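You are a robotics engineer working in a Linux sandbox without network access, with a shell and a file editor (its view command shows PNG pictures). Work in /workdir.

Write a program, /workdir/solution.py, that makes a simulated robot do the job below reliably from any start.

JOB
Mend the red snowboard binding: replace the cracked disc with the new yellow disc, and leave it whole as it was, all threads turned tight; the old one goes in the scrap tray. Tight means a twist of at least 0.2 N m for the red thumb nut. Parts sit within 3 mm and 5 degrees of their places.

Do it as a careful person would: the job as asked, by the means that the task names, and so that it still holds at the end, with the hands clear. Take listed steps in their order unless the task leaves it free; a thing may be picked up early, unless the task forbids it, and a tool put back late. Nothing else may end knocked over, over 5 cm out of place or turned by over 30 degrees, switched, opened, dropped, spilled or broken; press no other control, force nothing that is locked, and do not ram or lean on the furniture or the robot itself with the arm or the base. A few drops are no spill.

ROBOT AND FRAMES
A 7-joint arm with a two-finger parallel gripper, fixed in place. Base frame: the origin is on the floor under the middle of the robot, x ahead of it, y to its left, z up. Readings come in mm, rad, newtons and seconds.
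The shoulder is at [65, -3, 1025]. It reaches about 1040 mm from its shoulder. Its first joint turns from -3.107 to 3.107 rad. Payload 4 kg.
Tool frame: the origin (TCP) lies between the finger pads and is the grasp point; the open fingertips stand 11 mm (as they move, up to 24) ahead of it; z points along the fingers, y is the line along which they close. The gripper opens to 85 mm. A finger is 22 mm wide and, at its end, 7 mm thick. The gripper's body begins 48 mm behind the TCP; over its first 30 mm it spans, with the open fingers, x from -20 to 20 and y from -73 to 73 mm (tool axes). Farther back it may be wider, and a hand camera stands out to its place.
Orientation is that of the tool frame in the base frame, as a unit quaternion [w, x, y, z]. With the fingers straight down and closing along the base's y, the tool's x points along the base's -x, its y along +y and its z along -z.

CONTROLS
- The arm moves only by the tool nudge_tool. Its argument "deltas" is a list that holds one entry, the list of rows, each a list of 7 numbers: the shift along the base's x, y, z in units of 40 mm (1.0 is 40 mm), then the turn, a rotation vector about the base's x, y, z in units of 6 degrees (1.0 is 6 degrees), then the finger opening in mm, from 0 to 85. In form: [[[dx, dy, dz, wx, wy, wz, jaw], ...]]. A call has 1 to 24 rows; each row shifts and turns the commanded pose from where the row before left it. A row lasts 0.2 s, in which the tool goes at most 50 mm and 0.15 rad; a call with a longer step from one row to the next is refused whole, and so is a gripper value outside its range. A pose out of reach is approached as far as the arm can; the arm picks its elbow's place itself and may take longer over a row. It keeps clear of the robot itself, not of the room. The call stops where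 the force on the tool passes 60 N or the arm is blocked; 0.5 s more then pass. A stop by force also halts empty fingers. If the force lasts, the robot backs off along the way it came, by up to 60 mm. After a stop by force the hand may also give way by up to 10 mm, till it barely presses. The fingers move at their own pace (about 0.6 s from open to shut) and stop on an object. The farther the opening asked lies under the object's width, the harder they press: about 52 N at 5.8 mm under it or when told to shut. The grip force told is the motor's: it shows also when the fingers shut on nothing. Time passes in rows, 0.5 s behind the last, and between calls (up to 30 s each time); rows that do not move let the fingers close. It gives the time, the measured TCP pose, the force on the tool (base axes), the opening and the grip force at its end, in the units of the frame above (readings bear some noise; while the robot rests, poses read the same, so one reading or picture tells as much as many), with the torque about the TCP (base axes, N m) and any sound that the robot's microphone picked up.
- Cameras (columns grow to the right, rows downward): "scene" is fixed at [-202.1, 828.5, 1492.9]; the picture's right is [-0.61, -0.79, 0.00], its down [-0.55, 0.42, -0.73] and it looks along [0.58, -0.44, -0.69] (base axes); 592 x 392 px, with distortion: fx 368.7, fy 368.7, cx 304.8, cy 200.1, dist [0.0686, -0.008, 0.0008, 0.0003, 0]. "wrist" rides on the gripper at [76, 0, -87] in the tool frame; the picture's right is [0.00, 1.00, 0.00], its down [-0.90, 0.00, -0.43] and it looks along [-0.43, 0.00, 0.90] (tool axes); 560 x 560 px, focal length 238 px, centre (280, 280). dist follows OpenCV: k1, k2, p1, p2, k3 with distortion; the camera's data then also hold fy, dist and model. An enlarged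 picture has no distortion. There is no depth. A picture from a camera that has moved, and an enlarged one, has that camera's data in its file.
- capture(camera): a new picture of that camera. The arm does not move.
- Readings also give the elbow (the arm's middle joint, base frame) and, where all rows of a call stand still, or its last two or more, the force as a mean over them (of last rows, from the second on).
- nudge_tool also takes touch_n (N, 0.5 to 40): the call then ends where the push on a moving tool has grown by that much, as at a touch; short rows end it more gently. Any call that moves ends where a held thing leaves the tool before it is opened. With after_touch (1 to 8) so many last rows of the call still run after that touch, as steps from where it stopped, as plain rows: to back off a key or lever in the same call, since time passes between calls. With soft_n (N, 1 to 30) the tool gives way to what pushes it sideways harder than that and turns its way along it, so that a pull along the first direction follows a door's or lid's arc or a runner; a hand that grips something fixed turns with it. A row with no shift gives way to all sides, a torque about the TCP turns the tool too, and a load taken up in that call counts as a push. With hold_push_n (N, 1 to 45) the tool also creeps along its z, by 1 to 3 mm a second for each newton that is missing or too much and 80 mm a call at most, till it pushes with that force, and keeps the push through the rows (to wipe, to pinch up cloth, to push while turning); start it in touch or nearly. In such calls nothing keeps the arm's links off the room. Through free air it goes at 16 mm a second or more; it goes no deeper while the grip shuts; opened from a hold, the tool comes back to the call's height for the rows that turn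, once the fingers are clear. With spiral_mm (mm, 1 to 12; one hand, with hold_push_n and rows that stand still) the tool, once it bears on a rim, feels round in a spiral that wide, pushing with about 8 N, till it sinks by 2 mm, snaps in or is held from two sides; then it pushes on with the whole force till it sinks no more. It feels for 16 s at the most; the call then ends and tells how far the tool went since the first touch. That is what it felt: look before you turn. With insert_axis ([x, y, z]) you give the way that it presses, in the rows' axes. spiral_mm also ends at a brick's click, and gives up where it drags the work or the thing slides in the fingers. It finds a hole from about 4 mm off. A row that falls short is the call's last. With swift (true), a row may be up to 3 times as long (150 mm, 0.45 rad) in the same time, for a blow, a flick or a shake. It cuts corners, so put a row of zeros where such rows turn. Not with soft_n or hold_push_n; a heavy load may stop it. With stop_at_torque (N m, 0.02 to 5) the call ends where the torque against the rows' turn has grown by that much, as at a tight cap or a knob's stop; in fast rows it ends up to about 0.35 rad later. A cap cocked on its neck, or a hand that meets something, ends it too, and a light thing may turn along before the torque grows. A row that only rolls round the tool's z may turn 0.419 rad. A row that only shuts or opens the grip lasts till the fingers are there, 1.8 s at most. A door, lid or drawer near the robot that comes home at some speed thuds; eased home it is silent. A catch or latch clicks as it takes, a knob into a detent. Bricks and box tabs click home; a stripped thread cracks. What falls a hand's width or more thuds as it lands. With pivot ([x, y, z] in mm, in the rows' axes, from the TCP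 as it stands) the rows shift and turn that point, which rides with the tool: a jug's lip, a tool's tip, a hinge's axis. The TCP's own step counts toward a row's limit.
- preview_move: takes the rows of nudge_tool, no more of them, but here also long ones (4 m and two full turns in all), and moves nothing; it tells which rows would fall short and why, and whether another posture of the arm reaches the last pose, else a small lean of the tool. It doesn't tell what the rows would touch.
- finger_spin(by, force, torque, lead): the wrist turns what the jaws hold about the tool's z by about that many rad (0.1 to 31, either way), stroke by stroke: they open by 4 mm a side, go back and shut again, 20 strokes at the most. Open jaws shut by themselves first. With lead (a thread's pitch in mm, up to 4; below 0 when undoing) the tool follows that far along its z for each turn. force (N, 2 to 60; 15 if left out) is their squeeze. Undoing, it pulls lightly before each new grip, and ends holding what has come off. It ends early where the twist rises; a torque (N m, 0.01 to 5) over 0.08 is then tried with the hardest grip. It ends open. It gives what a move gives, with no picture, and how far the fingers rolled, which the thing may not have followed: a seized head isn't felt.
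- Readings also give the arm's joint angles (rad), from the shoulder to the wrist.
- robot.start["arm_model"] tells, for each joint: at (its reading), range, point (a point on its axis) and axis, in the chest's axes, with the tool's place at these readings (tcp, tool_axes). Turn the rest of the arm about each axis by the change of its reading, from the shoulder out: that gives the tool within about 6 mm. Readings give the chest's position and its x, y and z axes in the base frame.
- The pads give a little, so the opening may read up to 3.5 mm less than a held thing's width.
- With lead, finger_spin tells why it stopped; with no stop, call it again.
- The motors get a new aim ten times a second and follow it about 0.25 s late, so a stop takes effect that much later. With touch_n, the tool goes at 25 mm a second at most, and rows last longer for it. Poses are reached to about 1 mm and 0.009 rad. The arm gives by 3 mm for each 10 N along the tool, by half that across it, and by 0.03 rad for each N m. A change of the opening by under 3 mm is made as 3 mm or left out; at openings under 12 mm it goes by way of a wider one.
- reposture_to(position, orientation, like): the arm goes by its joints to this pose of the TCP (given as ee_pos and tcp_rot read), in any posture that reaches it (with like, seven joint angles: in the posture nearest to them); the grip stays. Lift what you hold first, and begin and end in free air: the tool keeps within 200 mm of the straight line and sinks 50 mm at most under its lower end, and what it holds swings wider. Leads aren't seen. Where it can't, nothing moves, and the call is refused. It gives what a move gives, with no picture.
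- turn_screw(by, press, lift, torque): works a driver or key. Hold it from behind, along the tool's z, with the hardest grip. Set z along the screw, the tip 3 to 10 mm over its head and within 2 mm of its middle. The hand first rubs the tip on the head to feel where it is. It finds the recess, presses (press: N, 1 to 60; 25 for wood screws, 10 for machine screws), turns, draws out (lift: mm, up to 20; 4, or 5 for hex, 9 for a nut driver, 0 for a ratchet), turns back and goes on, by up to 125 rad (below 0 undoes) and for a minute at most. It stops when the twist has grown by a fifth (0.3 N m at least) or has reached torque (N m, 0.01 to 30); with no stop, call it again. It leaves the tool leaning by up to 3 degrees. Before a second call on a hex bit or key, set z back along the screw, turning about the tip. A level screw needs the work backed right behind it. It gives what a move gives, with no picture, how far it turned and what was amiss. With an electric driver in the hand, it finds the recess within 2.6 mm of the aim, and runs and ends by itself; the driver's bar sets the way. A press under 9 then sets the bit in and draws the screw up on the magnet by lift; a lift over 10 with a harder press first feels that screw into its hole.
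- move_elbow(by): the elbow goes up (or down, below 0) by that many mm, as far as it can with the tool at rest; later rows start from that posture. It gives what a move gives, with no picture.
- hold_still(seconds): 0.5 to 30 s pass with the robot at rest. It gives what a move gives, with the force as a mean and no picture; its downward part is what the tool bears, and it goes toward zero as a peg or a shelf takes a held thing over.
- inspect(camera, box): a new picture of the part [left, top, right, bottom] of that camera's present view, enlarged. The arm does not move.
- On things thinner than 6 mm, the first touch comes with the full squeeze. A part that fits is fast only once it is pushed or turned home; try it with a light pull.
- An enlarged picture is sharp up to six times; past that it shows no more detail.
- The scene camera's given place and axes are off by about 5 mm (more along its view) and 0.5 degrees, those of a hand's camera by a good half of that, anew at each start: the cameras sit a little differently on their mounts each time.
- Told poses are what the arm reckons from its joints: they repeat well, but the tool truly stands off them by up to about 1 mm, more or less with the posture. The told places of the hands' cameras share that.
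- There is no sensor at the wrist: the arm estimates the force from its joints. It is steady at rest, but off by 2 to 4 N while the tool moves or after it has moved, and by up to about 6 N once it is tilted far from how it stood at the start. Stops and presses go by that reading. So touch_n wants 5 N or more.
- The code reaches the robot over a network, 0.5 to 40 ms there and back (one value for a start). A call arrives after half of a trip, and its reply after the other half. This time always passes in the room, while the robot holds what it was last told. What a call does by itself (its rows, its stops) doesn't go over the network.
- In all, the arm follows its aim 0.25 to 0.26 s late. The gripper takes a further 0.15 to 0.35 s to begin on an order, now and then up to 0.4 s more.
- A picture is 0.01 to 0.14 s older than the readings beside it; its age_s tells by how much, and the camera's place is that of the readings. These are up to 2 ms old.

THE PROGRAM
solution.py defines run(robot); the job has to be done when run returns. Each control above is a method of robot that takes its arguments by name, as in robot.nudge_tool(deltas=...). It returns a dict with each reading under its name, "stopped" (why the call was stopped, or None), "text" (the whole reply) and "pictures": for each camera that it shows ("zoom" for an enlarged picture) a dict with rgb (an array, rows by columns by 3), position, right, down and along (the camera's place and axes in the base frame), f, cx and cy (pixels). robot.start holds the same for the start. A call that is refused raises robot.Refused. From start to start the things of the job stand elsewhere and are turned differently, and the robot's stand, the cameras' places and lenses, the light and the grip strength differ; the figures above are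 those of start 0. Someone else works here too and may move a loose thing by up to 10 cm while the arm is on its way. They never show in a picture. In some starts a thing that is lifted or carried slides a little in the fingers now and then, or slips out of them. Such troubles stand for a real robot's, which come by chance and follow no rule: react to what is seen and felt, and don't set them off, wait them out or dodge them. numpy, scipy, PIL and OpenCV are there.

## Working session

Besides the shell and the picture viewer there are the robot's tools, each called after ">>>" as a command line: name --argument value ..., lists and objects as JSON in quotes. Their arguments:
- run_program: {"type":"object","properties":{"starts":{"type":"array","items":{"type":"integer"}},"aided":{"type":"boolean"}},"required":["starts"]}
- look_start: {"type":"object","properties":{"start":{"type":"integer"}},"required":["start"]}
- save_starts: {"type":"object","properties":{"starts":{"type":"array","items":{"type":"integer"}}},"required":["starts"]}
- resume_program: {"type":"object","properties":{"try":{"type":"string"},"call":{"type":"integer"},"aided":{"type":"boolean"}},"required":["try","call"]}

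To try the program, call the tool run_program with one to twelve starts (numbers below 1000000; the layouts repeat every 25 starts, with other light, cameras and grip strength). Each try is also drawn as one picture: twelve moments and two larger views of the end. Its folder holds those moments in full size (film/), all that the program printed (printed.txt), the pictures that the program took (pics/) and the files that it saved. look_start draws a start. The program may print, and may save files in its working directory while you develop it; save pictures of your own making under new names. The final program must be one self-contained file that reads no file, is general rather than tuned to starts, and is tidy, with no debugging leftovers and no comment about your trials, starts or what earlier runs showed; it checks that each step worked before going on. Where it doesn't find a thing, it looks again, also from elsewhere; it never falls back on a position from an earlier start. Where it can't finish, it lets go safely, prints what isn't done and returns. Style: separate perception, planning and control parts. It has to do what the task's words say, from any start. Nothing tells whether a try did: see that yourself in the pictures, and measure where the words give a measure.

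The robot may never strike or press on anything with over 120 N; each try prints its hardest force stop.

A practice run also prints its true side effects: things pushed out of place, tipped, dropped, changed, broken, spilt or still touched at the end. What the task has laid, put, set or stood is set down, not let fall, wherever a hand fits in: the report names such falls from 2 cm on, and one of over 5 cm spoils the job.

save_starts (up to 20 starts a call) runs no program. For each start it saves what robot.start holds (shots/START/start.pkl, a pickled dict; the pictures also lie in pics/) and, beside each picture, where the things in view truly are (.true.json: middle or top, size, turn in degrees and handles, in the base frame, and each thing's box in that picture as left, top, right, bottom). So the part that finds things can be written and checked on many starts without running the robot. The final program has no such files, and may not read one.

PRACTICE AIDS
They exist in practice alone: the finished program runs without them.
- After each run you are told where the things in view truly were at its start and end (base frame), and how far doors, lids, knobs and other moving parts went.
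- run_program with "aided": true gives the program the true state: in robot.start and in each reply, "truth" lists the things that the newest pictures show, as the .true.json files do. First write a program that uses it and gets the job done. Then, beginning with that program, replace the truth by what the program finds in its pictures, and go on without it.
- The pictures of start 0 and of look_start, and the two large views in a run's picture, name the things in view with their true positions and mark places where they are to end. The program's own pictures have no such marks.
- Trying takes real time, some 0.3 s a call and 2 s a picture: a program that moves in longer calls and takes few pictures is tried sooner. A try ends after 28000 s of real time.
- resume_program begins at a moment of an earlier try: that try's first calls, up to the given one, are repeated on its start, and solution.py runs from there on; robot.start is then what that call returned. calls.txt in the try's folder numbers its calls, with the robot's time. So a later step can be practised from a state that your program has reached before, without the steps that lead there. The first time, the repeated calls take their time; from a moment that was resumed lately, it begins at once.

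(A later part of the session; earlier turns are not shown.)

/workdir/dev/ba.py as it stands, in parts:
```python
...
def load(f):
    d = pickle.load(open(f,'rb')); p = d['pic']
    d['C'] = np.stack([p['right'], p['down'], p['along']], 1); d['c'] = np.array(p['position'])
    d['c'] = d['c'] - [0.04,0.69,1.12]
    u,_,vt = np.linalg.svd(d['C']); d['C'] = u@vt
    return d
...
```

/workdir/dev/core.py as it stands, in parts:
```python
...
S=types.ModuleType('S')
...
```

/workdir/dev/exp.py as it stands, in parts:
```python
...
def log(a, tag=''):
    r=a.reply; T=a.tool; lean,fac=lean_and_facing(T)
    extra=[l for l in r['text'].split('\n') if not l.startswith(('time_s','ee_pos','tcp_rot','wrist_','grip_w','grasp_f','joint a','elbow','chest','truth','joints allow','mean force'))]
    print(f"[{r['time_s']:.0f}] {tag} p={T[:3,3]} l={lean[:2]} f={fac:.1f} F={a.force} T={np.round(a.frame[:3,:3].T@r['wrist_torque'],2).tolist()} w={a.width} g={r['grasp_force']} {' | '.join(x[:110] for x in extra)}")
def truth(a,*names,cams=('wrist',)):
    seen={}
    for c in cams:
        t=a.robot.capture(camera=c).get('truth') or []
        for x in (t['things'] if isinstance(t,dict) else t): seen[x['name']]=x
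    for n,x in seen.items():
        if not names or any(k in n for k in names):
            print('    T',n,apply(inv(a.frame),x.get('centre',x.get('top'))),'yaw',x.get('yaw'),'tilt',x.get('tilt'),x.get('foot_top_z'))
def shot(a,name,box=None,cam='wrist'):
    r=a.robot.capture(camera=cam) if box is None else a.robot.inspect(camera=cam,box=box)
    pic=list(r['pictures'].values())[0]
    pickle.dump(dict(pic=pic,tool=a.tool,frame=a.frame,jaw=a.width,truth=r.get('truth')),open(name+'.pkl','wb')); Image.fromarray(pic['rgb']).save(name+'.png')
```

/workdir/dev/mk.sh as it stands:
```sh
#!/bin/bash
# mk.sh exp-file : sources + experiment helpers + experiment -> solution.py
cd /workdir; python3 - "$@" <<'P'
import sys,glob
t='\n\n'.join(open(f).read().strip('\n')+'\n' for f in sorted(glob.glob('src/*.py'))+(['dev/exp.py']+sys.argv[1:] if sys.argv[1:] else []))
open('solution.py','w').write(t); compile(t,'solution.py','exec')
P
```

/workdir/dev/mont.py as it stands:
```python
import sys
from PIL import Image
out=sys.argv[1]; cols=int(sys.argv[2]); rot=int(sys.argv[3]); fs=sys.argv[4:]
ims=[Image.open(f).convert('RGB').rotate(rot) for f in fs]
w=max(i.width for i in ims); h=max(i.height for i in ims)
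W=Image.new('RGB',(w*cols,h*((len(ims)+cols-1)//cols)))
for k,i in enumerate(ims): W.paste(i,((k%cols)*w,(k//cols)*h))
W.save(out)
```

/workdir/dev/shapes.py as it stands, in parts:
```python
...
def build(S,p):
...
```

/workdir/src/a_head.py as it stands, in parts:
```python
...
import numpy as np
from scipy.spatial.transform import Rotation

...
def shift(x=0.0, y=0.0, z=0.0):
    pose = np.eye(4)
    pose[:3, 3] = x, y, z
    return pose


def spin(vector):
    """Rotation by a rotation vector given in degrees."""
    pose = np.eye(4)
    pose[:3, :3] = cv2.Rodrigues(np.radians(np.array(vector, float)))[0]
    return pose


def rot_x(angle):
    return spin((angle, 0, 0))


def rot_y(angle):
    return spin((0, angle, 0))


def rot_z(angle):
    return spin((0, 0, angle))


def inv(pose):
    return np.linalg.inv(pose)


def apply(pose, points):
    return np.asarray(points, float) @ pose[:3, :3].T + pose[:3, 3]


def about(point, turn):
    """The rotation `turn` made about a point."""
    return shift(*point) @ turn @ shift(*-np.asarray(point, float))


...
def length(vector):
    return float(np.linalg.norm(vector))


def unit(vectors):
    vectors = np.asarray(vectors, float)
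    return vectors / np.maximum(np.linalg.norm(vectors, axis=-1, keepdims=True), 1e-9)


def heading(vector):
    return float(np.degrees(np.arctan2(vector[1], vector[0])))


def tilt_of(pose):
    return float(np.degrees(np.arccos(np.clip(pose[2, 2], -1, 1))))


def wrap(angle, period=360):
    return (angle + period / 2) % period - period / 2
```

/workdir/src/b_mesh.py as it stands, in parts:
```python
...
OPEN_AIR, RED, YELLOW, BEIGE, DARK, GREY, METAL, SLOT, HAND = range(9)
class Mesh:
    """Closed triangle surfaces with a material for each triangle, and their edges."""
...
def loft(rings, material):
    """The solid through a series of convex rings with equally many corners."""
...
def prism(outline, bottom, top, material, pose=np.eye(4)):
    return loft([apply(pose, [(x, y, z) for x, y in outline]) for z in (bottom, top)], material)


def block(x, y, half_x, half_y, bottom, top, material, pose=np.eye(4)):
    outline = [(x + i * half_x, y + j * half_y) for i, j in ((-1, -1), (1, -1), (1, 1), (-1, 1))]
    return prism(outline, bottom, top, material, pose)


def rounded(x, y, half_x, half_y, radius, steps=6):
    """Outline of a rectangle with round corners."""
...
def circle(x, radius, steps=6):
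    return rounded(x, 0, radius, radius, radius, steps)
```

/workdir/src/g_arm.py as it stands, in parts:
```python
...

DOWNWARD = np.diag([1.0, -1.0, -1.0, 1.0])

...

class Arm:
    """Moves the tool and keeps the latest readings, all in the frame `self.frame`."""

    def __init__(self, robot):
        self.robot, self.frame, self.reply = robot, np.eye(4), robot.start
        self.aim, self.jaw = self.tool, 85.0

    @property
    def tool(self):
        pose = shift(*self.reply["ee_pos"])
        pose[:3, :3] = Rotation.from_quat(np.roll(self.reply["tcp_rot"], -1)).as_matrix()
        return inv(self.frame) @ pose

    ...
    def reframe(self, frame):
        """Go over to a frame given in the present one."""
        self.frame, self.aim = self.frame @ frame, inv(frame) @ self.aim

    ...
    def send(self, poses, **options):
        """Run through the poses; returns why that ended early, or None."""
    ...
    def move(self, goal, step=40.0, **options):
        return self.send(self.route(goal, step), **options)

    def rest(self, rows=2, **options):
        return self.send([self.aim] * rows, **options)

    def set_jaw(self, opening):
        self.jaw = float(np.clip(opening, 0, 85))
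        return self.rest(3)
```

>>> resume_program --try "012_start0" --call 10 --aided true

```text
start 0: the program ran to its end; ended at 49 s after 36 calls; force stops 0; side effects: bind red strap is still touched; picture: runs/014_start0/film.png
truly, at the start (base frame, mm): red baseplate middle [452.0, 353.0, 788.0], turned -45.0 degrees; yellow disc middle [465.0, 607.0, 748.0], turned -120.0 degrees; red-striped footbed middle [452.0, 353.0, 792.0], turned -45.0 degrees; red highback middle [497.0, 398.0, 849.0], turned -45.0 degrees; red strap middle [424.0, 325.0, 829.0], turned -45.0 degrees; cracked disc middle [449.0, 350.0, 781.0], turned -45.0 degrees; bind scrap top [113.0, 580.0, 744.0], turned -45.0 degrees; scrap tray middle [113.0, 580.0, 752.0], turned -45.0 degrees
truly, at the end (base frame, mm): red baseplate middle [452.0, 353.0, 788.0], turned -45.0 degrees; yellow disc middle [465.0, 607.0, 748.0], turned -120.0 degrees; red-striped footbed middle [452.0, 353.0, 792.0], turned -45.0 degrees; red highback middle [497.0, 398.0, 849.0], turned -45.0 degrees; red strap middle [424.0, 325.0, 829.0], turned -45.0 degrees; cracked disc middle [449.0, 350.0, 781.0], turned -45.0 degrees; bind scrap top [113.0, 580.0, 744.0], turned -45.0 degrees; blue strap middle [651.0, 99.0, 829.0], turned -45.0 degrees; blue-striped footbed middle [678.0, 127.0, 792.0], turned -45.0 degrees; blue baseplate middle [678.0, 127.0, 788.0], turned -45.0 degrees; blue highback middle [723.0, 172.0, 849.0], turned -45.0 degrees; scrap tray middle [113.0, 580.0, 752.0], turned -45.0 degrees; leaflet middle [618.0, 708.0, 873.0], turned -47.0 degrees
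ies on the ro
[30] (2, 0, 0) p=[-31.9   0.1 108.7] l=[ 0.1 -0.2] f=90.0 F=[-2. -0.  0.] T=[-0.18, -0.26, -0.12] w=43.6 g=51.5 
[31]  down p=[-31.5  -0.3 105.3] l=[ 0.2 -0.3] f=90.1 F=[-1.9  0.1  0.8] T=[-0.28, -0.2, -0.09] w=43.6 g=51.2 stopped in row 3: the force on the tool changed by as much as was asked; the commanded pose now lies on the ro
[33] (-2, 0, 0) p=[-37.1  -0.6 108.3] l=[0.2 0.2] f=89.6 F=[-2.1  0.6 -0.1] T=[-0.13, -0.23, -0.1] w=43.6 g=51.4 
[34]  down p=[-35.4  -0.2  91.9] l=[ 0.6 -0.2] f=89.8 F=[0.6 1.3 0.3] T=[-0.18, -0.39, -0.04] w=43.6 g=51.7 stopped in row 5: the force on the tool changed by as much as was asked; the commanded pose now lies on the ro
[36] (0, 0, 2) p=[-33.6   0.5 109. ] l=[ 0.2 -0.2] f=91.9 F=[-1.6  0.2 -0.3] T=[-0.08, -0.15, -0.07] w=43.6 g=52.0 
[37]  down p=[-33.6   0.5 104.7] l=[ 0.1 -0.2] f=91.9 F=[-1.5  0.2  1.2] T=[-0.2, -0.08, 0.05] w=43.6 g=51.4 stopped in row 3: the force on the tool changed by as much as was asked; the commanded pose now lies on the ro
[38] (0, 3, 0) p=[-35.    3.3 108.4] l=[0.2 0.2] f=90.1 F=[-0.6  0.4 -0.2] T=[-0.07, -0.04, -0.01] w=43.6 g=51.6 
[40]  down p=[-34.6   3.4 106.3] l=[0.2 0.2] f=90.2 F=[-1.2  0.8  0.3] T=[-0.08, -0.12, -0.05] w=43.6 g=51.3 stopped in row 2: the force on the tool changed by as much as was asked; the commanded pose now lies on the ro
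[41] (3, 0, 0) p=[-31.3   0.1 109.1] l=[ 0.1 -0.3] f=90.1 F=[-1.7 -0.4 -0.1] T=[-0.05, -0.19, 0.0] w=43.6 g=51.3 
[42]  down p=[-31.3  -0.4 105.6] l=[ 0.4 -0.6] f=90.1 F=[-1.3  0.4  0.4] T=[-0.13, -0.11, 0.05] w=43.6 g=51.7 stopped in row 3: the force on the tool changed by as much as was asked; the commanded pose now lies on the ro
[44]  down p=[-32.2   2.3 105.9] l=[-0.2  0.4] f=90.1 F=[-1.6 -0.7  1.1] T=[0.1, -0.17, 0.03] w=43.6 g=51.1 stopped in row 3: the force on the tool changed by as much as was asked; the commanded pose now lies on the ro
[50]  spiral p=[-34.8  -0.1  90.4] l=[-0.3  0.6] f=90.4 F=[ 0.3 -0.3  0.6] T=[0.05, 0.09, 0.02] w=43.6 g=51.7 the tool went since the first touch: [-0.2, -3.7, -15.1] | heard: snap | stopped in row 5: it sank and bears again, or is held from two sides; the commanded pose is now the measured o
of: [5.585, -2.269]
the tool went since the first touch: [-0.2, -3.7, -15.1]
chest position: [0.0, 0.4, 1024.9]
chest axes: [[1.0, 0.0, 0.0], [0.0, 1.0, 0.0], [0.0, 0.0, 1.0]]
heard: snap
stopped in row 5: it sank and bears again, or is held from two sides; the commanded pose is now the measured one
```

```bash
cd /workdir; cut -c1-150 runs/014_start0/printed.txt | head -24
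```

```text
[13] (0, 1, 0) p=[-34.9   1.8 108.5] l=[ 0.3 -0.1] f=90.1 F=[-0.4 -0.9 -0.4] T=[0.17, -0.03, 0.06] w=43.6 g=51.3 
[14]  down p=[-34.4   2.3 105.5] l=[ 0.2 -0.2] f=90.1 F=[-0.4 -0.   0.8] T=[-0.07, -0.01, 0.03] w=43.6 g=51.6 stopped in row 3: the force on the tool 
[15] (0, -1, 0) p=[-34.4  -0.8 108.3] l=[-0.3 -0.2] f=90.1 F=[-1.5 -0.5  0.7] T=[0.01, -0.17, -0.1] w=43.6 g=51.6 
[17]  down p=[-34.4  -0.4  91.8] l=[-0.2 -0.1] f=90.1 F=[-2.2  0.4  0.3] T=[-0.07, -0.33, -0.09] w=43.6 g=51.3 stopped in row 5: the force on the tool
[18] (1, 0, 0) p=[-33.7   0.1 107.7] l=[-0.3  0. ] f=90.1 F=[-0.6  0.5  0.5] T=[-0.12, -0.19, -0.08] w=43.6 g=52.2 
[20]  down p=[-34.2  -0.1  91.8] l=[-0.2 -0.1] f=90.1 F=[-1.1 -0.6  2.2] T=[0.07, -0.03, 0.07] w=43.6 g=51.3 stopped in row 5: the force on the tool c
[21] (-1, 0, 0) p=[-36.   -0.4 107.7] l=[-0.3  0. ] f=90.1 F=[-1.4 -0.   0.2] T=[-0.08, -0.16, 0.0] w=43.6 g=51.8 
[23]  down p=[-35.1  -0.1  91.7] l=[-0.2 -0.1] f=90.1 F=[-1.1  0.2 -0.2] T=[-0.1, -0.17, 0.02] w=43.6 g=51.6 stopped in row 5: the force on the tool c
[24] (0, 2, 0) p=[-34.4   2.  109. ] l=[-0.2 -0.1] f=90.0 F=[-1.5 -1.1 -0.3] T=[0.01, -0.31, 0.01] w=43.6 g=51.9 
[26]  down p=[-34.7   0.6  92. ] l=[-0.4 -0. ] f=90.0 F=[-1.4 -3.3  2.3] T=[-0.07, -0.23, 0.19] w=43.6 g=51.7 stopped in row 5: the force on the tool 
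[28] (0, -2, 0) p=[-34.5  -1.7 107.7] l=[-0.  -0.3] f=90.1 F=[-0.8 -0.5  0.3] T=[0.0, -0.11, -0.03] w=43.6 g=51.5 
[29]  down p=[-34.2  -2.7 106.4] l=[-0.  -0.3] f=90.1 F=[-1.4 -0.   1.5] T=[-0.11, -0.17, -0.09] w=43.6 g=51.6 stopped in row 3: the force on the tool
[30] (2, 0, 0) p=[-31.9   0.1 108.7] l=[ 0.1 -0.2] f=90.0 F=[-2. -0.  0.] T=[-0.18, -0.26, -0.12] w=43.6 g=51.5 
[31]  down p=[-31.5  -0.3 105.3] l=[ 0.2 -0.3] f=90.1 F=[-1.9  0.1  0.8] T=[-0.28, -0.2, -0.09] w=43.6 g=51.2 stopped in row 3: the force on the tool 
[33] (-2, 0, 0) p=[-37.1  -0.6 108.3] l=[0.2 0.2] f=89.6 F=[-2.1  0.6 -0.1] T=[-0.13, -0.23, -0.1] w=43.6 g=51.4 
[34]  down p=[-35.4  -0.2  91.9] l=[ 0.6 -0.2] f=89.8 F=[0.6 1.3 0.3] T=[-0.18, -0.39, -0.04] w=43.6 g=51.7 stopped in row 5: the force on the tool ch
[36] (0, 0, 2) p=[-33.6   0.5 109. ] l=[ 0.2 -0.2] f=91.9 F=[-1.6  0.2 -0.3] T=[-0.08, -0.15, -0.07] w=43.6 g=52.0 
[37]  down p=[-33.6   0.5 104.7] l=[ 0.1 -0.2] f=91.9 F=[-1.5  0.2  1.2] T=[-0.2, -0.08, 0.05] w=43.6 g=51.4 stopped in row 3: the force on the tool c
[38] (0, 3, 0) p=[-35.    3.3 108.4] l=[0.2 0.2] f=90.1 F=[-0.6  0.4 -0.2] T=[-0.07, -0.04, -0.01] w=43.6 g=51.6 
[40]  down p=[-34.6   3.4 106.3] l=[0.2 0.2] f=90.2 F=[-1.2  0.8  0.3] T=[-0.08, -0.12, -0.05] w=43.6 g=51.3 stopped in row 2: the force on the tool c
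[41] (3, 0, 0) p=[-31.3   0.1 109.1] l=[ 0.1 -0.3] f=90.1 F=[-1.7 -0.4 -0.1] T=[-0.05, -0.19, 0.0] w=43.6 g=51.3 
[42]  down p=[-31.3  -0.4 105.6] l=[ 0.4 -0.6] f=90.1 F=[-1.3  0.4  0.4] T=[-0.13, -0.11, 0.05] w=43.6 g=51.7 stopped in row 3: the force on the tool 
[44]  down p=[-32.2   2.3 105.9] l=[-0.2  0.4] f=90.1 F=[-1.6 -0.7  1.1] T=[0.1, -0.17, 0.03] w=43.6 g=51.1 stopped in row 3: the force on the tool ch
[50]  spiral p=[-34.8  -0.1  90.4] l=[-0.3  0.6] f=90.4 F=[ 0.3 -0.3  0.6] T=[0.05, 0.09, 0.02] w=43.6 g=51.7 the tool went since the first touch: [-0
```

```bash
cd /workdir; git rm -q --cached src/c_hand.py 2>/dev/null; rm src/c_hand.py
cat > src/c_parts.py <<'E'
def mirrored(rows):
    """A series of points from the plane y = 0 outward, completed by its mirror image."""
    rows = np.array(rows, float)
    return np.vstack([rows[:0:-1] * (1, -1, 1), rows])


TABLE = -32.0
STRAP_X, HIGHBACK_X, SOCKET_Y = -34.8, 39.3, 62.5
STUD_X, FLANGE_TOP, BAR_TOP, NUT_HEIGHT, PITCH = 25.0, 7.7, 17.0, 10.0, 1.0
WALL = 3.9
HIGHBACK_FOOT = mirrored([(90.4, 0, 35.5), (89.4, 12.7, 35.5), (86.7, 25.8, 35.5), (81.8, 37.8, 35.5),
                          (75.7, 47.9, 35.5), (68.2, 55.7, 35.5), (58.8, 61.8, 35.5), (46.8, 64.2, 35.5)])
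HIGHBACK_RIM = mirrored([(106.4, 0, 136.6), (105.2, 12.7, 136.6), (101.8, 24.7, 136.2), (94.5, 36.7, 128.4),
                         (83.9, 47.1, 105.9), (68.4, 57.4, 67.8), (62.4, 60.5, 58.2), (45.8, 64.7, 55.8)])


def tabs(x):
    return [block(x, side * SOCKET_Y, 8.8, 1.8, 18.2, 44.2, DARK) for side in (-1, 1)]


def baseplate_mesh():
    solids = [prism(rounded(4.2, 0, 90.4, 52.3, 21.2, 4), 0, 5, DARK)]
    for side in (-1, 1):
        solids.append(block(2.2, side * 53.8, 61.5, 5.7, 5, 17, DARK))
        for x in (STRAP_X, HIGHBACK_X):
            solids += [block(x, side * SOCKET_Y, 13.8, 6.3, 17.8, 32.8, RED),
                       block(x, side * SOCKET_Y, 9.7, 2.6, 31.8, 32.85, SLOT),
                       block(x, side * SOCKET_Y, 13.8, 6.3, 5, 17.8, DARK)]
    for x in (-64.2, 68.2):
        solids.append(loft([[(u, v, z) for u, v in circle(x, radius, 3)]
                            for z, radius in ((5, 4), (10.6, 4), (14, 1.9))], RED))
    return Mesh(solids)


def highback_mesh():
    foot, rim = HIGHBACK_FOOT, HIGHBACK_RIM
    out = WALL * unit(np.cross(np.gradient(foot, axis=0), (0, 0, 1)))
    cushion = block(-2.05, 0, 2.05, 15.2, 0, 58.3, GREY, shift(92.3, 0, 74.3) @ rot_y(9.2))
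    return Mesh([loft(np.stack([foot, rim, rim + out, foot + out], 1), RED), cushion] + tabs(HIGHBACK_X))


def strap_mesh():
    knots = mirrored([(22.2, 0, 93.9), (21.2, 16.5, 92.4), (18.8, 31.8, 87.8), (15.6, 44.6, 80.6),
                      (12.5, 54.9, 70.9), (9.5, 62.2, 57.5), (8.7, 64.5, 44.3)])
    edge = CubicSpline(np.arange(13), knots)(np.linspace(0, 12, 25))
    half, arch = edge * (1, 0, 0), edge * (0, 1, 1) + (STRAP_X, 0, 0)
    inward = 7.1 * unit(np.cross(np.gradient(arch, axis=0), (1, 0, 0)))
    band = loft(np.stack([arch - half, arch + half, arch + half + inward, arch - half + inward], 1), RED)
    buckles = [block(0, 0, 6.8, 11.3, -2.3, 2.3, METAL, shift(STRAP_X, side * 55.9, 73.9) @ rot_x(-side * 49.1))
               for side in (-1, 1)]
    return Mesh([band] + buckles + tabs(STRAP_X))


def footbed_mesh():
    widths = [(-83.4, 23.6), (-69.4, 37.6), (-44.8, 37.7), (-14.5, 26.4), (30, 26.4), (59.1, 30.4), (82.2, 27.8),
              (92.8, 12.6)]
    sole = loft([[(x, -y, 28.9), (x, y, 28.9), (x, y, 33.9), (x, -y, 33.9)] for x, y in widths], GREY)
    stripes = [block(x, 0, 1.6, 20.1, 33, 34, RED) for x in (-68.3, -60.3, -52.3, 51.8, 59.8)]
    return Mesh([sole, block(-67, 0, 13.6, 21.8, 5, 28.9, GREY), block(68.3, 0, 12.8, 21.7, 5, 28.9, GREY)] + stripes)


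def disc_mesh(material):
    holes = [prism(circle(side * STUD_X, 3.4, 3), BAR_TOP - 1, BAR_TOP + 0.15, DARK) for side in (-1, 1)]
    return Mesh([prism(circle(0, 43.9, 10), 5.3, FLANGE_TOP, material), prism(circle(0, 38), 0.5, 5.3, material),
                 prism(rounded(0, 0, 40.4, 15.3, 15.3), FLANGE_TOP, BAR_TOP + 0.1, material)] + holes)


def nut_mesh():
    return Mesh([prism(circle(0, 12), 0, NUT_HEIGHT, RED), prism(circle(0, 3.2, 3), -0.05, NUT_HEIGHT + 0.05, SLOT)])


def studs_mesh():
    return Mesh([prism(circle(side * STUD_X, 2.6, 3), 0, 23, METAL) for side in (-1, 1)])


def tip_reach(jaw):
    """How far the fingertips stand ahead of the TCP at this opening."""
    return 11 + 57.15 * (np.sqrt(1 - (jaw / 114.3 - 0.094) ** 2) - 0.76)


def hand_mesh(jaw):
    """A generous outline of the gripper in the tool frame, to tell what it hides."""
    y, z = jaw / 2, tip_reach(jaw)
    solids = [block(0, 0, 24, 40, -100, -47, HAND)]
    for side in (-1, 1):
        solids.append(block(0, side * (y + 4), 12, 4.5, z - 39, z + 1, HAND))
        links = [(z - 6, 9, y + 6, y + 14), (z - 28, 15, y + 5, y + 23), (z - 38, 21, y + 4, y + 34),
                 (-62, 21, min(y + 4, 5), max(y + 36, 62)), (-100, 21, 5, 75)]
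        solids.append(loft([[(-x, side * a, h), (x, side * a, h), (x, side * b, h), (-x, side * b, h)]
                            for h, x, a, b in links], HAND))
    return Mesh(solids)
E
sed -i 's/^from scipy.spatial.transform import Rotation/from scipy.interpolate import CubicSpline\nfrom scipy.spatial.transform import Rotation/' src/a_head.py
cat > /tmp/t.py <<'E'
import sys; sys.path.insert(0,'/workdir/dev')
from core import *
import shapes
st=pickle.load(open('dev/shape.pkl','rb')); M={k:S.Mesh(v) for k,v in shapes.build(S,st['p']).items()}
for n,m in (('highback',S.highback_mesh()),('strap',S.strap_mesh()),('footbed',S.footbed_mesh()),('base',S.baseplate_mesh())):
    d=np.linalg.norm(m.points[:,None]-M[n].points[None],axis=2).min(1); print(n,d.max())
E
python3 /tmp/t.py; ls runs/007_start0/*.png runs/009_start0/*.png | tr '\n' ' '; python3 dev/mont.py pics/m.png 3 0 runs/012_start0/strap_held.png runs/010_start0/d2.png runs/010_start0/stud0.png runs/010_start0/base0.png runs/010_start0/yel0.png runs/007_start0/nut1.png
```

```text
highback 3.9481695586837775
strap 0.11986728822048887
footbed 0.12521486704931087
base 0.1297293686127072
runs/007_start0/f0.png runs/007_start0/f1.png runs/007_start0/f2.png runs/007_start0/f_scene.png runs/007_start0/fb0.png runs/007_start0/fb1.png runs/007_start0/fb2.png runs/007_start0/fb3.png runs/007_start0/film.png runs/007_start0/hb0.png runs/007_start0/hb1.png runs/007_start0/hb2.png runs/007_start0/hb3.png runs/007_start0/hb4.png runs/007_start0/hp0.png runs/007_start0/hp1.png runs/007_start0/hp2.png runs/007_start0/hp3.png runs/007_start0/nut0.png runs/007_start0/nut1.png runs/007_start0/nut2.png runs/007_start0/nut3.png runs/007_start0/nut4.png runs/007_start0/strap0.png runs/007_start0/strap1.png runs/007_start0/strap2.png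 runs/007_start0/strap3.png runs/009_start0/film.png runs/009_start0/n2.png runs/009_start0/n3.png runs/009_start0/n3z.png runs/009_start0/stud0.png runs/009_start0/stud1.png runs/009_start0/stud2.png 
```

View /workdir/pics/m.png

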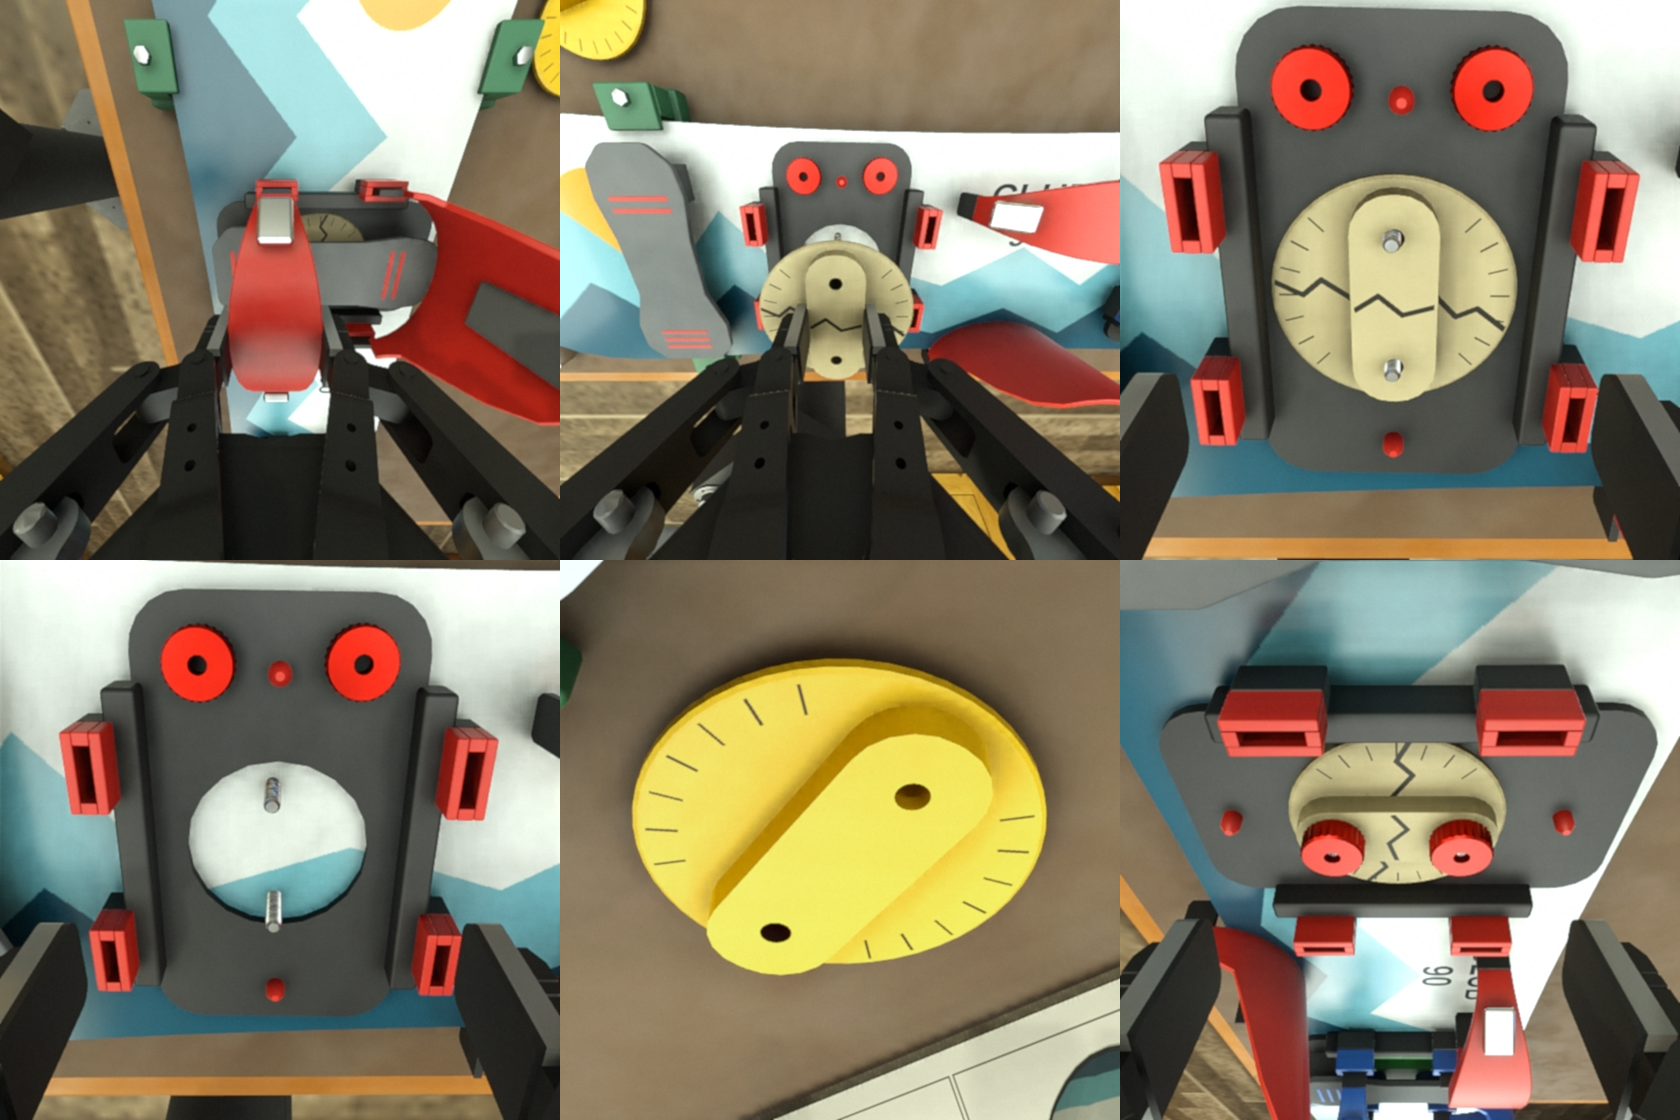

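```bash
cd /workdir; sed -i 's/rim + out, foot + out/rim - out, foot - out/' src/c_parts.py; python3 /tmp/t.py | head -1
cat > src/f_plan.py <<'E'
# ================================================================ planning

DOWNWARD = np.diag([1.0, -1.0, -1.0, 1.0])
UPPER_ARM, FOREARM, WRIST_TO_TCP = 420.7, 314.5, 309.5


def hand_pose(point, facing, tilt=0.0):
    """Fingers down with the camera's side toward `facing`, the tips swung that way by `tilt`."""
    return shift(*point) @ rot_z(facing) @ rot_y(-tilt) @ DOWNWARD


def lean_and_facing(pose):
    """Splits a tool's orientation into a lean away from straight down and a heading."""
    lean = unit(np.cross((0, 0, -1), pose[:3, 2])) * tilt_of(pose @ DOWNWARD)
    return lean, heading((spin(-lean) @ pose)[:3, 0])


def stretch(post, pose):
    """The distance from shoulder to wrist, and the wrist's bend, with the elbow up."""
    wrist = apply(pose, (0, 0, -WRIST_TO_TCP)) - post
    span = length(wrist)
    slope = np.arcsin(wrist[2] / span) - np.arccos(min((span ** 2 + FOREARM ** 2 - UPPER_ARM ** 2) / (2 * span * FOREARM), 1))
    forearm = np.append(unit(wrist[:2]) * np.cos(slope), np.sin(slope))
    return span, float(np.degrees(np.arccos(forearm @ pose[:3, 2])))


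def wall_grip(place, depth, swing):
    """A grip over the highback's rim, `place` panels off its middle, swung in the wall's plane."""
    def at(points, index):
        return np.array([np.interp(index + 7, np.arange(15), points[:, axis]) for axis in range(3)])
    rim = at(HIGHBACK_RIM, place)
    up = unit(rim - at(HIGHBACK_FOOT, place))
    ends = [at(HIGHBACK_RIM, place + side) for side in (-0.9, 0.9)]
    outward = unit(np.cross(ends[1] - ends[0], up))
    pose = np.eye(4)
    pose[:3, :3] = np.stack([np.cross(outward, -up), outward, -up], 1)
    pose[:3, 3] = rim - depth * up - outward * (WALL + 0.6) / 2
    return pose @ rot_y(swing)
E
python3 - <<'E'
s=open('/workdir/src/g_arm.py').read()
a=s.index('DOWNWARD ='); b=s.index('class Arm')
open('/workdir/src/g_arm.py','w').write(s[:a]+s[b:])
E
cat > /tmp/t.py <<'E'
import sys; sys.path.insert(0,'/workdir/dev')
from core import *
for post in ([-622,-72,253],[-622,-23,253],[-572,-122,253],[-523,28,253],[-472,-72,253]):
  print(post)
  for pl in (0,-2,-2.5,-3,-3.5):
    print('  ',pl,[ (sw,)+tuple(round(v) for v in S.stretch(np.array(post),S.shift(0,0,22)@S.wall_grip(pl,16,sw))) for sw in (-40,-30,-20,-10,0,10)])
G=S.wall_grip(-3,16,-30); print(G, S.lean_and_facing(G))
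E
python3 /tmp/t.py
```

```text
highback 0.11394145763386147
[-622, -72, 253]
   0 [(-40, 817, 116), (-30, 813, 115), (-20, 809, 115), (-10, 805, 114), (0, 800, 113), (10, 795, 112)]
   -2 [(-40, 866, 126), (-30, 850, 123), (-20, 832, 120), (-10, 812, 116), (0, 792, 113), (10, 770, 109)]
   -2.5 [(-40, 873, 128), (-30, 854, 124), (-20, 833, 121), (-10, 810, 117), (0, 785, 112), (10, 760, 108)]
   -3 [(-40, 879, 129), (-30, 857, 125), (-20, 833, 121), (-10, 807, 117), (0, 779, 112), (10, 750, 107)]
   -3.5 [(-40, 883, 131), (-30, 858, 126), (-20, 830, 121), (-10, 800, 116), (0, 768, 111), (10, 736, 105)]
[-622, -23, 253]
   0 [(-40, 802, 114), (-30, 801, 114), (-20, 800, 114), (-10, 798, 113), (0, 797, 113), (10, 795, 113)]
   -2 [(-40, 854, 124), (-30, 840, 122), (-20, 825, 119), (-10, 808, 116), (0, 790, 113), (10, 772, 110)]
   -2.5 [(-40, 862, 126), (-30, 845, 123), (-20, 826, 120), (-10, 805, 116), (0, 784, 112), (10, 762, 109)]
   -3 [(-40, 869, 128), (-30, 849, 124), (-20, 827, 120), (-10, 803, 116), (0, 778, 112), (10, 752, 107)]
   -3.5 [(-40, 873, 129), (-30, 850, 125), (-20, 825, 120), (-10, 797, 116), (0, 768, 111), (10, 738, 106)]
[-572, -122, 253]
   0 [(-40, 790, 119), (-30, 783, 118), (-20, 775, 117), (-10, 767, 115), (0, 758, 114), (10, 749, 112)]
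   -2 [(-40, 834, 129), (-30, 816, 125), (-20, 795, 122), (-10, 772, 118), (0, 748, 114), (10, 724, 98)]
   -2.5 [(-40, 840, 130), (-30, 819, 126), (-20, 795, 122), (-10, 769, 118), (0, 742, 113), (10, 713, 92)]
   -3 [(-40, 845, 132), (-30, 821, 128), (-20, 794, 123), (-10, 765, 118), (0, 735, 110), (10, 703, 88)]
   -3.5 [(-40, 847, 133), (-30, 821, 128), (-20, 791, 123), (-10, 758, 117), (0, 724, 100), (10, 688, 82)]
[-523, 28, 253]
   0 [(-40, 695, 97), (-30, 696, 95), (-20, 698, 94), (-10, 699, 94), (0, 702, 95), (10, 704, 96)]
   -2 [(-40, 748, 123), (-30, 736, 122), (-20, 724, 108), (-10, 710, 100), (0, 696, 93), (10, 682, 87)]
   -2.5 [(-40, 756, 125), (-30, 741, 123), (-20, 725, 110), (-10, 708, 99), (0, 690, 91), (10, 673, 84)]
   -3 [(-40, 763, 127), (-30, 746, 124), (-20, 727, 111), (-10, 706, 99), (0, 685, 89), (10, 663, 80)]
   -3.5 [(-40, 769, 128), (-30, 748, 125), (-20, 725, 110), (-10, 700, 96), (0, 675, 85), (10, 649, 76)]
[-472, -72, 253]
   0 [(-40, 680, 99), (-30, 674, 95), (-20, 668, 91), (-10, 662, 88), (0, 656, 85), (10, 650, 83)]
   -2 [(-40, 725, 120), (-30, 708, 110), (-20, 689, 100), (-10, 669, 91), (0, 648, 83), (10, 626, 76)]
   -2.5 [(-40, 730, 124), (-30, 711, 111), (-20, 689, 101), (-10, 666, 91), (0, 641, 81), (10, 616, 73)]
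   -3 [(-40, 735, 132), (-30, 713, 113), (-20, 689, 101), (-10, 662, 90), (0, 634, 79), (10, 606, 70)]
   -3.5 [(-40, 738, 133), (-30, 713, 113), (-20, 685, 100), (-10, 655, 88), (0, 623, 76), (10, 591, 66)]
[[  0.38   0.84  -0.38  90.44]
 [  0.73  -0.53  -0.44 -35.7 ]
 [ -0.57  -0.11  -0.82 112.79]
 [  0.     0.     0.     1.  ]] (array([-26.58,  23.04,   0.  ]), 59.98487704561967)
```

```bash
cd /workdir; cat > dev/e2.py <<'E'
def things(a):
    seen={}
    for c in ('scene','wrist'):
        t=a.robot.capture(camera=c).get('truth') or []
        for x in (t['things'] if isinstance(t,dict) else t): seen[x['name']]=x
    return seen
def up(p,z): return shift(0,0,z)@p
def back(p,d): return p@shift(0,0,-d)
def setup(robot):
    a=Arm(robot); t=robot.start['truth']; T={x['name']:x for x in (t['things'] if isinstance(t,dict) else t)}
    b=T['red baseplate']; f=rot_z(45); f[:3,3]=np.array(b['centre'])-[3,3,16]; f[2,3]=772; a.reframe(f); return a,T
def fine(a,g):
    a.move(g,20); a.rest()
    if length(a.tool[:3,3]-g[:3,3])>.5: a.aim=shift(*.7*(a.tool[:3,3]-g[:3,3]))@g; a.move(g)
def pick(a,G,opening,clear=60,tag=''):
    a.jaw=opening
    if a.aim[2,3]<back(G,clear)[2,3]+40: a.move(up(a.aim,back(G,clear)[2,3]+40-a.aim[2,3]))
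    a.move(up(back(G,clear),40)); a.move(back(G,clear)); fine(a,back(G,15)); a.move(G,10,touch_n=8); a.set_jaw(0); log(a,tag+' shut')
def pull(a,G,z,tag):
    a.move(up(G,18),3); log(a,tag+' pulled'); a.move(up(G,z))
def put(a,P,z,opening,tag,clear=60):
    a.move(up(P,z)); a.move(up(P,8)); a.move(up(P,-6),3,touch_n=6); log(a,tag+' down'); a.set_jaw(opening); a.move(back(a.aim,clear))
def insert(a,G,z,entry,opening,tag,press=True):
    a.move(up(G,z)); fine(a,up(G,entry+4)); log(a,tag+' over'); shot(a,tag+'_over')
    a.move(up(G,-6),5,touch_n=7); log(a,tag+' touch')
    if a.tool[2,3]>G[2,3]+3.5:
        a.rest(5,hold_push_n=10,spiral_mm=4,insert_axis=[0,0,-1]); log(a,tag+' spiral')
    if press and 'snap' not in a.reply['text']:
        a.move(up(a.aim,-24),3,touch_n=32); log(a,tag+' press')
    a.set_jaw(opening); a.move(back(a.aim,60)); truth(a,tag)
def roll(a,deg,step=23.,**o):
    n=int(abs(deg)/step)+1; p=a.aim
    return a.send([p@rot_z(-deg*k/n) for k in range(1,n+1)],**o)
def j7(a): return np.degrees(a.reply['joint angles'][6])
def jaw(a,w): a.jaw=w; a.rest(1)
def nut_off(a,x):
    G=hand_pose((x,0,43),-160); pick(a,G,36,25,'nut')
    for k in range(9):
        a.move(up(a.aim,1)); roll(a,166-j7(a)); log(a,f' stroke {k}')
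        if k>=4:
            z=a.tool[2,3]; p=a.aim; a.move(up(p,4)); log(a,'  test')
            if a.tool[2,3]>z+2.5: break
            a.move(p)
        jaw(a,34); roll(a,-166-j7(a)); jaw(a,0)
    a.move(up(a.aim,25)); truth(a,'nut')
def nut_on(a,x,P):
    pick(a,P,36,25,'nut'); a.move(up(P,50))
    G=hand_pose((x,0,43),160); a.move(up(G,35)); fine(a,up(G,12)); log(a,'nut over'); shot(a,f'nut_over{x}')
    a.move(up(G,-2),3,touch_n=6); log(a,'nut touch'); truth(a,'nut')
    for k in range(10):
        a.move(up(a.aim,-1)); r=roll(a,-166-j7(a),23 if k<4 else 7,stop_at_torque=.25); log(a,f' stroke {k}'); truth(a,'nut')
        if r: break
        jaw(a,34); roll(a,166-j7(a)); jaw(a,0)
    for k in range(3): roll(a,-2); log(a,'  more')
    jaw(a,36); a.move(up(a.aim,40))
def run(robot):
    a,T=setup(robot); a.move(hand_pose((-60,0,260),0,25)); T.update(things(a))
    GS=hand_pose((STRAP_X,0,90),90); PS=shift(105,-160,-18.2)@GS
    GH=wall_grip(-3,16,27); PH=shift(-152.7,-160,-35.5)@GH
    GF=hand_pose((10,0,37),0); PF=shift(0,135,-5)@GF
    pick(a,GS,62,40,'strap'); pull(a,GS,35,'strap'); a.move(shift(0,-160,35)@GS); put(a,PS,53,62,'strap')
    pick(a,GH,30,50,'highback'); pull(a,GH,25,'highback'); shot(a,'hb_held'); truth(a,'red highback')
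    a.move(shift(-152.7,0,25)@GH); put(a,PH,60,30,'highback'); truth(a,'red highback')
    a.move(up(a.aim,50)); pick(a,GF,78,40,'footbed'); pull(a,GF,45,'footbed'); put(a,PF,50,70,'footbed')
    PN=[hand_pose((5,y,26),0) for y in (-115,-175)]
    for x,P in zip((25,-25),PN): nut_off(a,x); put(a,P,55,36,'nut')
    GD=hand_pose((0,0,32),0); pick(a,GD,48,30,'old'); pull(a,GD,60,'old')
    tr=apply(inv(a.frame),T['bind scrap']['top']); P=hand_pose((tr[0],tr[1],3.6),0); print('tray',tr,stretch(a.post,P))
    P=about(tr,spin(3*np.cross(unit(tr-a.post),[0,0,1])))@P
    put(a,P,85,48,'old')
    y=T['yellow disc']; D=shift(*apply(inv(a.frame),y['centre'])[:2],TABLE-.5)@rot_z(y['yaw']+45); best=None
    for f in (0,180,90,105,75,270,255,285):
        for t in (20,25,30,35,40,45,50):
            w=48 if f%180==0 else 85; g=hand_pose((0,0,FLANGE_TOP+1),f,t)@shift(11 if f%180==0 else 8,0,0)@shift(0,0,-tip_reach(30 if w==48 else 81))
            if w==85: g=shift(0,0,-1.5)@g
            s,b=stretch(a.post,D@g); c=t+(w>50)*20+abs(wrap(f,90))
            if s<718 and b<110 and (best is None or c<best[0]): best=(c,g,w,f,t,s)
    c,g,w,f,t,s=best; print('disc grip',f,t,w,s)
    pick(a,D@g,w,60,'yellow'); a.move(up(D@g,110)); shot(a,'yel_held'); truth(a,'yellow')
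    if abs(wrap(f))>=180 or f in (75,90,105): g=rot_z(180)@g
    insert(a,g,78,23,w,'yellow',False)
    for x,P in zip((25,-25),PN): nut_on(a,x,P)
    truth(a,'red','yellow')
    pick(a,PF,70,40,'footbed'); a.move(up(PF,50)); insert(a,GF,45,9,78,'footbed')
    a.move(up(a.aim,70)); pick(a,PH,30,50,'highback'); a.move(up(PH,60)); a.move(shift(-152.7,0,25)@GH); insert(a,GH,25,15,30,'highback')
    a.move(up(a.aim,50)); pick(a,PS,62,40,'strap'); a.move(up(PS,53)); a.move(shift(0,-160,35)@GS); insert(a,GS,35,15,62,'strap')
E
dev/mk.sh dev/e2.py
```

```text
(no output)
```

>>> run_program --starts '[11,12]' --aided true

```text
start 11: the program ran to its end; ended at 636 s after 371 calls; force stops 0; side effects: none; picture: runs/015_start11/film.png
truly, at the start (base frame, mm): red baseplate middle [452.0, 494.0, 788.0], turned -45.0 degrees; yellow disc middle [259.0, 832.0, 748.0], turned 171.0 degrees; red-striped footbed middle [452.0, 495.0, 792.0], turned -45.0 degrees; red highback middle [497.0, 540.0, 849.0], turned -45.0 degrees; red strap middle [424.0, 467.0, 829.0], turned -45.0 degrees; cracked disc middle [449.0, 492.0, 781.0], turned -45.0 degrees; bind scrap top [113.0, 721.0, 744.0], turned -45.0 degrees; scrap tray middle [113.0, 721.0, 752.0], turned -45.0 degrees
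truly, at the end (base frame, mm): red baseplate middle [453.0, 495.0, 788.0], turned -45.0 degrees; yellow disc middle [449.0, 491.0, 781.0], turned 135.0 degrees; red thumb nut middle [131.0, 739.0, 765.0], turned 127.0 degrees; red-striped footbed middle [453.0, 495.0, 792.0], turned -45.0 degrees; red highback middle [497.0, 549.0, 849.0], turned -48.0 degrees; red strap middle [425.0, 467.0, 829.0], turned -45.0 degrees; cracked disc middle [113.0, 721.0, 752.0], turned -45.0 degrees; bind scrap top [113.0, 721.0, 744.0], turned -45.0 degrees; blue strap middle [650.0, 241.0, 829.0], turned -45.0 degrees; blue-striped footbed middle [678.0, 268.0, 792.0], turned -45.0 degrees; blue highback middle [723.0, 314.0, 849.0], turned -45.0 degrees; green disc middle [675.0, 265.0, 781.0], turned -45.0 degrees; blue baseplate middle [678.0, 268.0, 788.0], turned -45.0 degrees; leaflet middle [670.0, 795.0, 873.0], turned -59.0 degrees; scrap tray middle [113.0, 721.0, 752.0], turned -45.0 degrees
02, 0.05, 0.25] w=54.0 g=46.9 
[576] footbed over p=[10.5 -0.6 50. ] l=[-0.  -0.1] f=0.4 F=[-2.   0.1  0. ] T=[-0.07, -0.17, 0.22] w=54.0 g=46.8 
[578] footbed touch p=[10.2 -0.7 38.3] l=[-0.1  0. ] f=0.4 F=[-2.1 -0.2  3.7] T=[0.16, -0.34, 0.34] w=54.0 g=46.8 stopped in row 4: the force on the tool changed by as much as was asked; the commanded pose now lies on the ro
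[580] footbed press p=[12.1 -0.1 36.8] l=[ 0.  -0.9] f=0.4 F=[-8.6 -3.3 32. ] T=[0.25, 0.37, 0.19] w=54.0 g=46.8 heard: snap
    T red-striped footbed [ 6.4  0.7 20. ] yaw -45.0 tilt 0 [777.0, 806.0]
    T blue-striped footbed [   4.2 -319.6   20. ] yaw -45.0 tilt 0 [777.0, 806.0]
[594] highback shut p=[ -64.6 -195.2   77.6] l=[22.5 -5.8] f=57.4 F=[-3.5 -1.1  3.3] T=[0.12, 0.36, 0.64] w=6.0 g=45.3 
[600] highback over p=[ 90.8 -35.6 131.9] l=[22.1 -6.7] f=56.8 F=[-1.3  0.3  0.8] T=[-0.01, -0.13, 0.13] w=6.0 g=45.2 
[602] highback touch p=[ 91.1 -36.3 126.5] l=[22.7 -6.6] f=56.8 F=[0.3 0.7 2.9] T=[-0.08, 0.16, 0.1] w=6.0 g=44.9 stopped in row 4: the force on the tool changed by as much as was asked; the commanded pose now lies on the ro
[608] highback spiral p=[ 90.9 -32.2 111.1] l=[22.3 -6.6] f=57.5 F=[0.4 1.6 2. ] T=[-0.13, 0.05, 0.37] w=6.0 g=44.4 the tool went since the first touch: [-3.0, 2.8, -15.1] | stopped in row 5: it sank and bears again, or is held from two sides; the commanded pose is now the measured o
[611] highback press p=[ 92.2 -33.1 110.5] l=[22.6 -6.3] f=57.4 F=[-1.5 -0.8 30.2] T=[-0.06, 0.93, 0.51] w=6.0 g=45.6 
    T red highback [75.   5.7 77. ] yaw -49.0 tilt 1 [789.0, 909.0]
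    T blue highback [  68.6 -318.9   77. ] yaw -45.0 tilt 0 [790.0, 909.0]
[623] strap shut p=[  70.2 -159.5   71.5] l=[-0.1 -0. ] f=89.7 F=[ 0.4 -0.4  0.3] T=[0.2, 0.0, 0.11] w=43.5 g=46.8 
[628] strap over p=[-34.6   0.2 109. ] l=[-0.1 -0. ] f=89.7 F=[-0.1 -0.1  0.8] T=[0.07, 0.0, 0.21] w=43.5 g=46.5 
[631] strap touch p=[-33.9  -0.   90.9] l=[-0.   0.1] f=89.7 F=[ 0.4 -0.1  1.2] T=[0.14, 0.3, 0.07] w=43.5 g=46.6 stopped in row 6: the force on the tool changed by as much as was asked; the commanded pose now lies on the ro
[633] strap press p=[-34.1   0.1  89.4] l=[-0.  -0.3] f=89.7 F=[-0.4 -0.3 -0.7] T=[0.33, -0.25, 0.01] w=43.5 g=46.7 heard: snap | stopped in row 9: the force on the tool changed by as much as was asked; the commanded pose now lies on the ro
    T red strap [-33.9  -0.   57. ] yaw -45.0 tilt 0 [790.0, 867.0]
    T blue strap [ -34.6 -318.9   57. ] yaw -45.0 tilt 0 [790.0, 867.0]

start 12: the program ran to its end; ended at 749 s after 428 calls; force stops 0; side effects: none; picture: runs/015_start12/film.png
truly, at the start (base frame, mm): red baseplate middle [416.0, 459.0, 788.0], turned -45.0 degrees; yellow disc middle [202.0, 873.0, 748.0], turned -110.0 degrees; red-striped footbed middle [417.0, 459.0, 792.0], turned -45.0 degrees; red highback middle [462.0, 504.0, 849.0], turned -45.0 degrees; red strap middle [389.0, 431.0, 829.0], turned -45.0 degrees; cracked disc middle [414.0, 456.0, 781.0], turned -45.0 degrees; bind scrap top [78.0, 686.0, 744.0], turned -45.0 degrees; blue strap middle [615.0, 205.0, 829.0], turned -45.0 degrees
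truly, at the end (base frame, mm): red baseplate middle [417.0, 459.0, 788.0], turned -45.0 degrees; yellow disc middle [414.0, 457.0, 781.0], turned 134.0 degrees; red-striped footbed middle [417.0, 459.0, 793.0], turned -45.0 degrees; red highback middle [510.0, 552.0, 795.0], turned -45.0 degrees; red strap middle [389.0, 431.0, 829.0], turned -45.0 degrees; cracked disc middle [78.0, 687.0, 752.0], turned -46.0 degrees; bind scrap top [78.0, 686.0, 744.0], turned -45.0 degrees; blue strap middle [615.0, 205.0, 829.0], turned -45.0 degrees; blue-striped footbed middle [643.0, 233.0, 792.0], turned -45.0 degrees; blue highback middle [688.0, 278.0, 849.0], turned -45.0 degrees; green disc middle [640.0, 230.0, 781.0], turned -45.0 degrees; blue baseplate middle [643.0, 233.0, 788.0], turned -45.0 degrees; leaflet middle [526.0, 755.0, 873.0], turned -55.0 degrees; scrap tray middle [78.0, 686.0, 752.0], turned -45.0 degrees
0.04, 0.11] w=53.7 g=71.8 
[692] footbed touch p=[10.2 -0.4 38.3] l=[-0.  -0.1] f=-0.4 F=[-0.8  0.6 -0.3] T=[0.04, -0.18, 0.05] w=53.7 g=71.5 stopped in row 4: the force on the tool changed by as much as was asked; the commanded pose now lies on the ro
[694] footbed press p=[10.2 -0.3 38.3] l=[-0.  -0.1] f=-0.4 F=[-1.3  0.7  0. ] T=[-0.15, -0.16, 0.07] w=53.7 g=71.8 stopped in row 9: the force on the tool changed by as much as was asked; the commanded pose now lies on the ro
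    T red-striped footbed [ 5.7 -0.  21. ] yaw -45.0 tilt 0 [778.0, 807.0]
    T blue-striped footbed [   4.9 -320.3   20. ] yaw -45.0 tilt 0 [777.0, 806.0]
[706] highback shut p=[ -64.5 -195.3   77.3] l=[22.4 -5.7] f=57.5 F=[-4.2 -2.5  1.3] T=[0.42, 0.06, 0.34] w=6.0 g=70.4 
[713] highback over p=[ 90.3 -36.1 131.4] l=[22.2 -6.8] f=56.9 F=[ 0.1 -1.1 -0.7] T=[0.09, -0.05, 0.12] w=6.0 g=70.2 
[714] highback touch p=[ 90.2 -35.9 126.4] l=[22.9 -6.7] f=56.8 F=[ 0.1 -0.8  0.5] T=[0.33, -0.04, 0.05] w=6.0 g=69.3 stopped in row 4: the force on the tool changed by as much as was asked; the commanded pose now lies on the ro
[720] highback spiral p=[ 91.3 -32.6 111. ] l=[21.9 -7.1] f=55.8 F=[-1.2 -0.8  0. ] T=[0.18, -0.14, -0.11] w=6.0 g=70.4 the tool went since the first touch: [-1.9, 3.4, -15.1] | stopped in row 5: it sank and bears again, or is held from two sides; the commanded pose is now the measured o
[722] highback press p=[ 92.9 -32.7 110.3] l=[21.8 -6.9] f=55.4 F=[-2.3 -1.8 30.4] T=[0.02, 0.7, -0.11] w=6.0 g=70.2 
    T red highback [136.5  -0.7  23. ] yaw -45.0 tilt 48 [727.0, 863.0]
    T blue highback [  68.6 -320.3   77. ] yaw -45.0 tilt 0 [790.0, 909.0]
[734] strap shut p=[  70.4 -160.3   71.6] l=[-0.   0.1] f=90.3 F=[ 0.3 -0.4 -0.5] T=[0.03, -0.11, -0.05] w=43.5 g=71.6 
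[742] strap over p=[-34.3   0.4 108.4] l=[-0.2 -0.1] f=90.3 F=[-0.2  0.5 -1.4] T=[-0.09, -0.09, 0.1] w=43.5 g=71.2 
[744] strap touch p=[-34.5  -0.   90.8] l=[-0.3  0. ] f=90.3 F=[ 0.7 -0.6  0.2] T=[0.13, 0.12, 0.09] w=43.5 g=71.0 stopped in row 6: the force on the tool changed by as much as was asked; the commanded pose now lies on the ro
[746] strap press p=[-34.4  -0.4  89.4] l=[-0.1  0.1] f=90.2 F=[ 0.8 -1.3  0.8] T=[0.26, 0.23, 0.05] w=43.5 g=71.1 heard: snap | stopped in row 9: the force on the tool changed by as much as was asked; the commanded pose now lies on the ro
    T red strap [-34.6  -0.7  57. ] yaw -45.0 tilt 0 [790.0, 867.0]
    T blue strap [ -34.6 -320.3   57. ] yaw -45.0 tilt 0 [790.0, 867.0]
```

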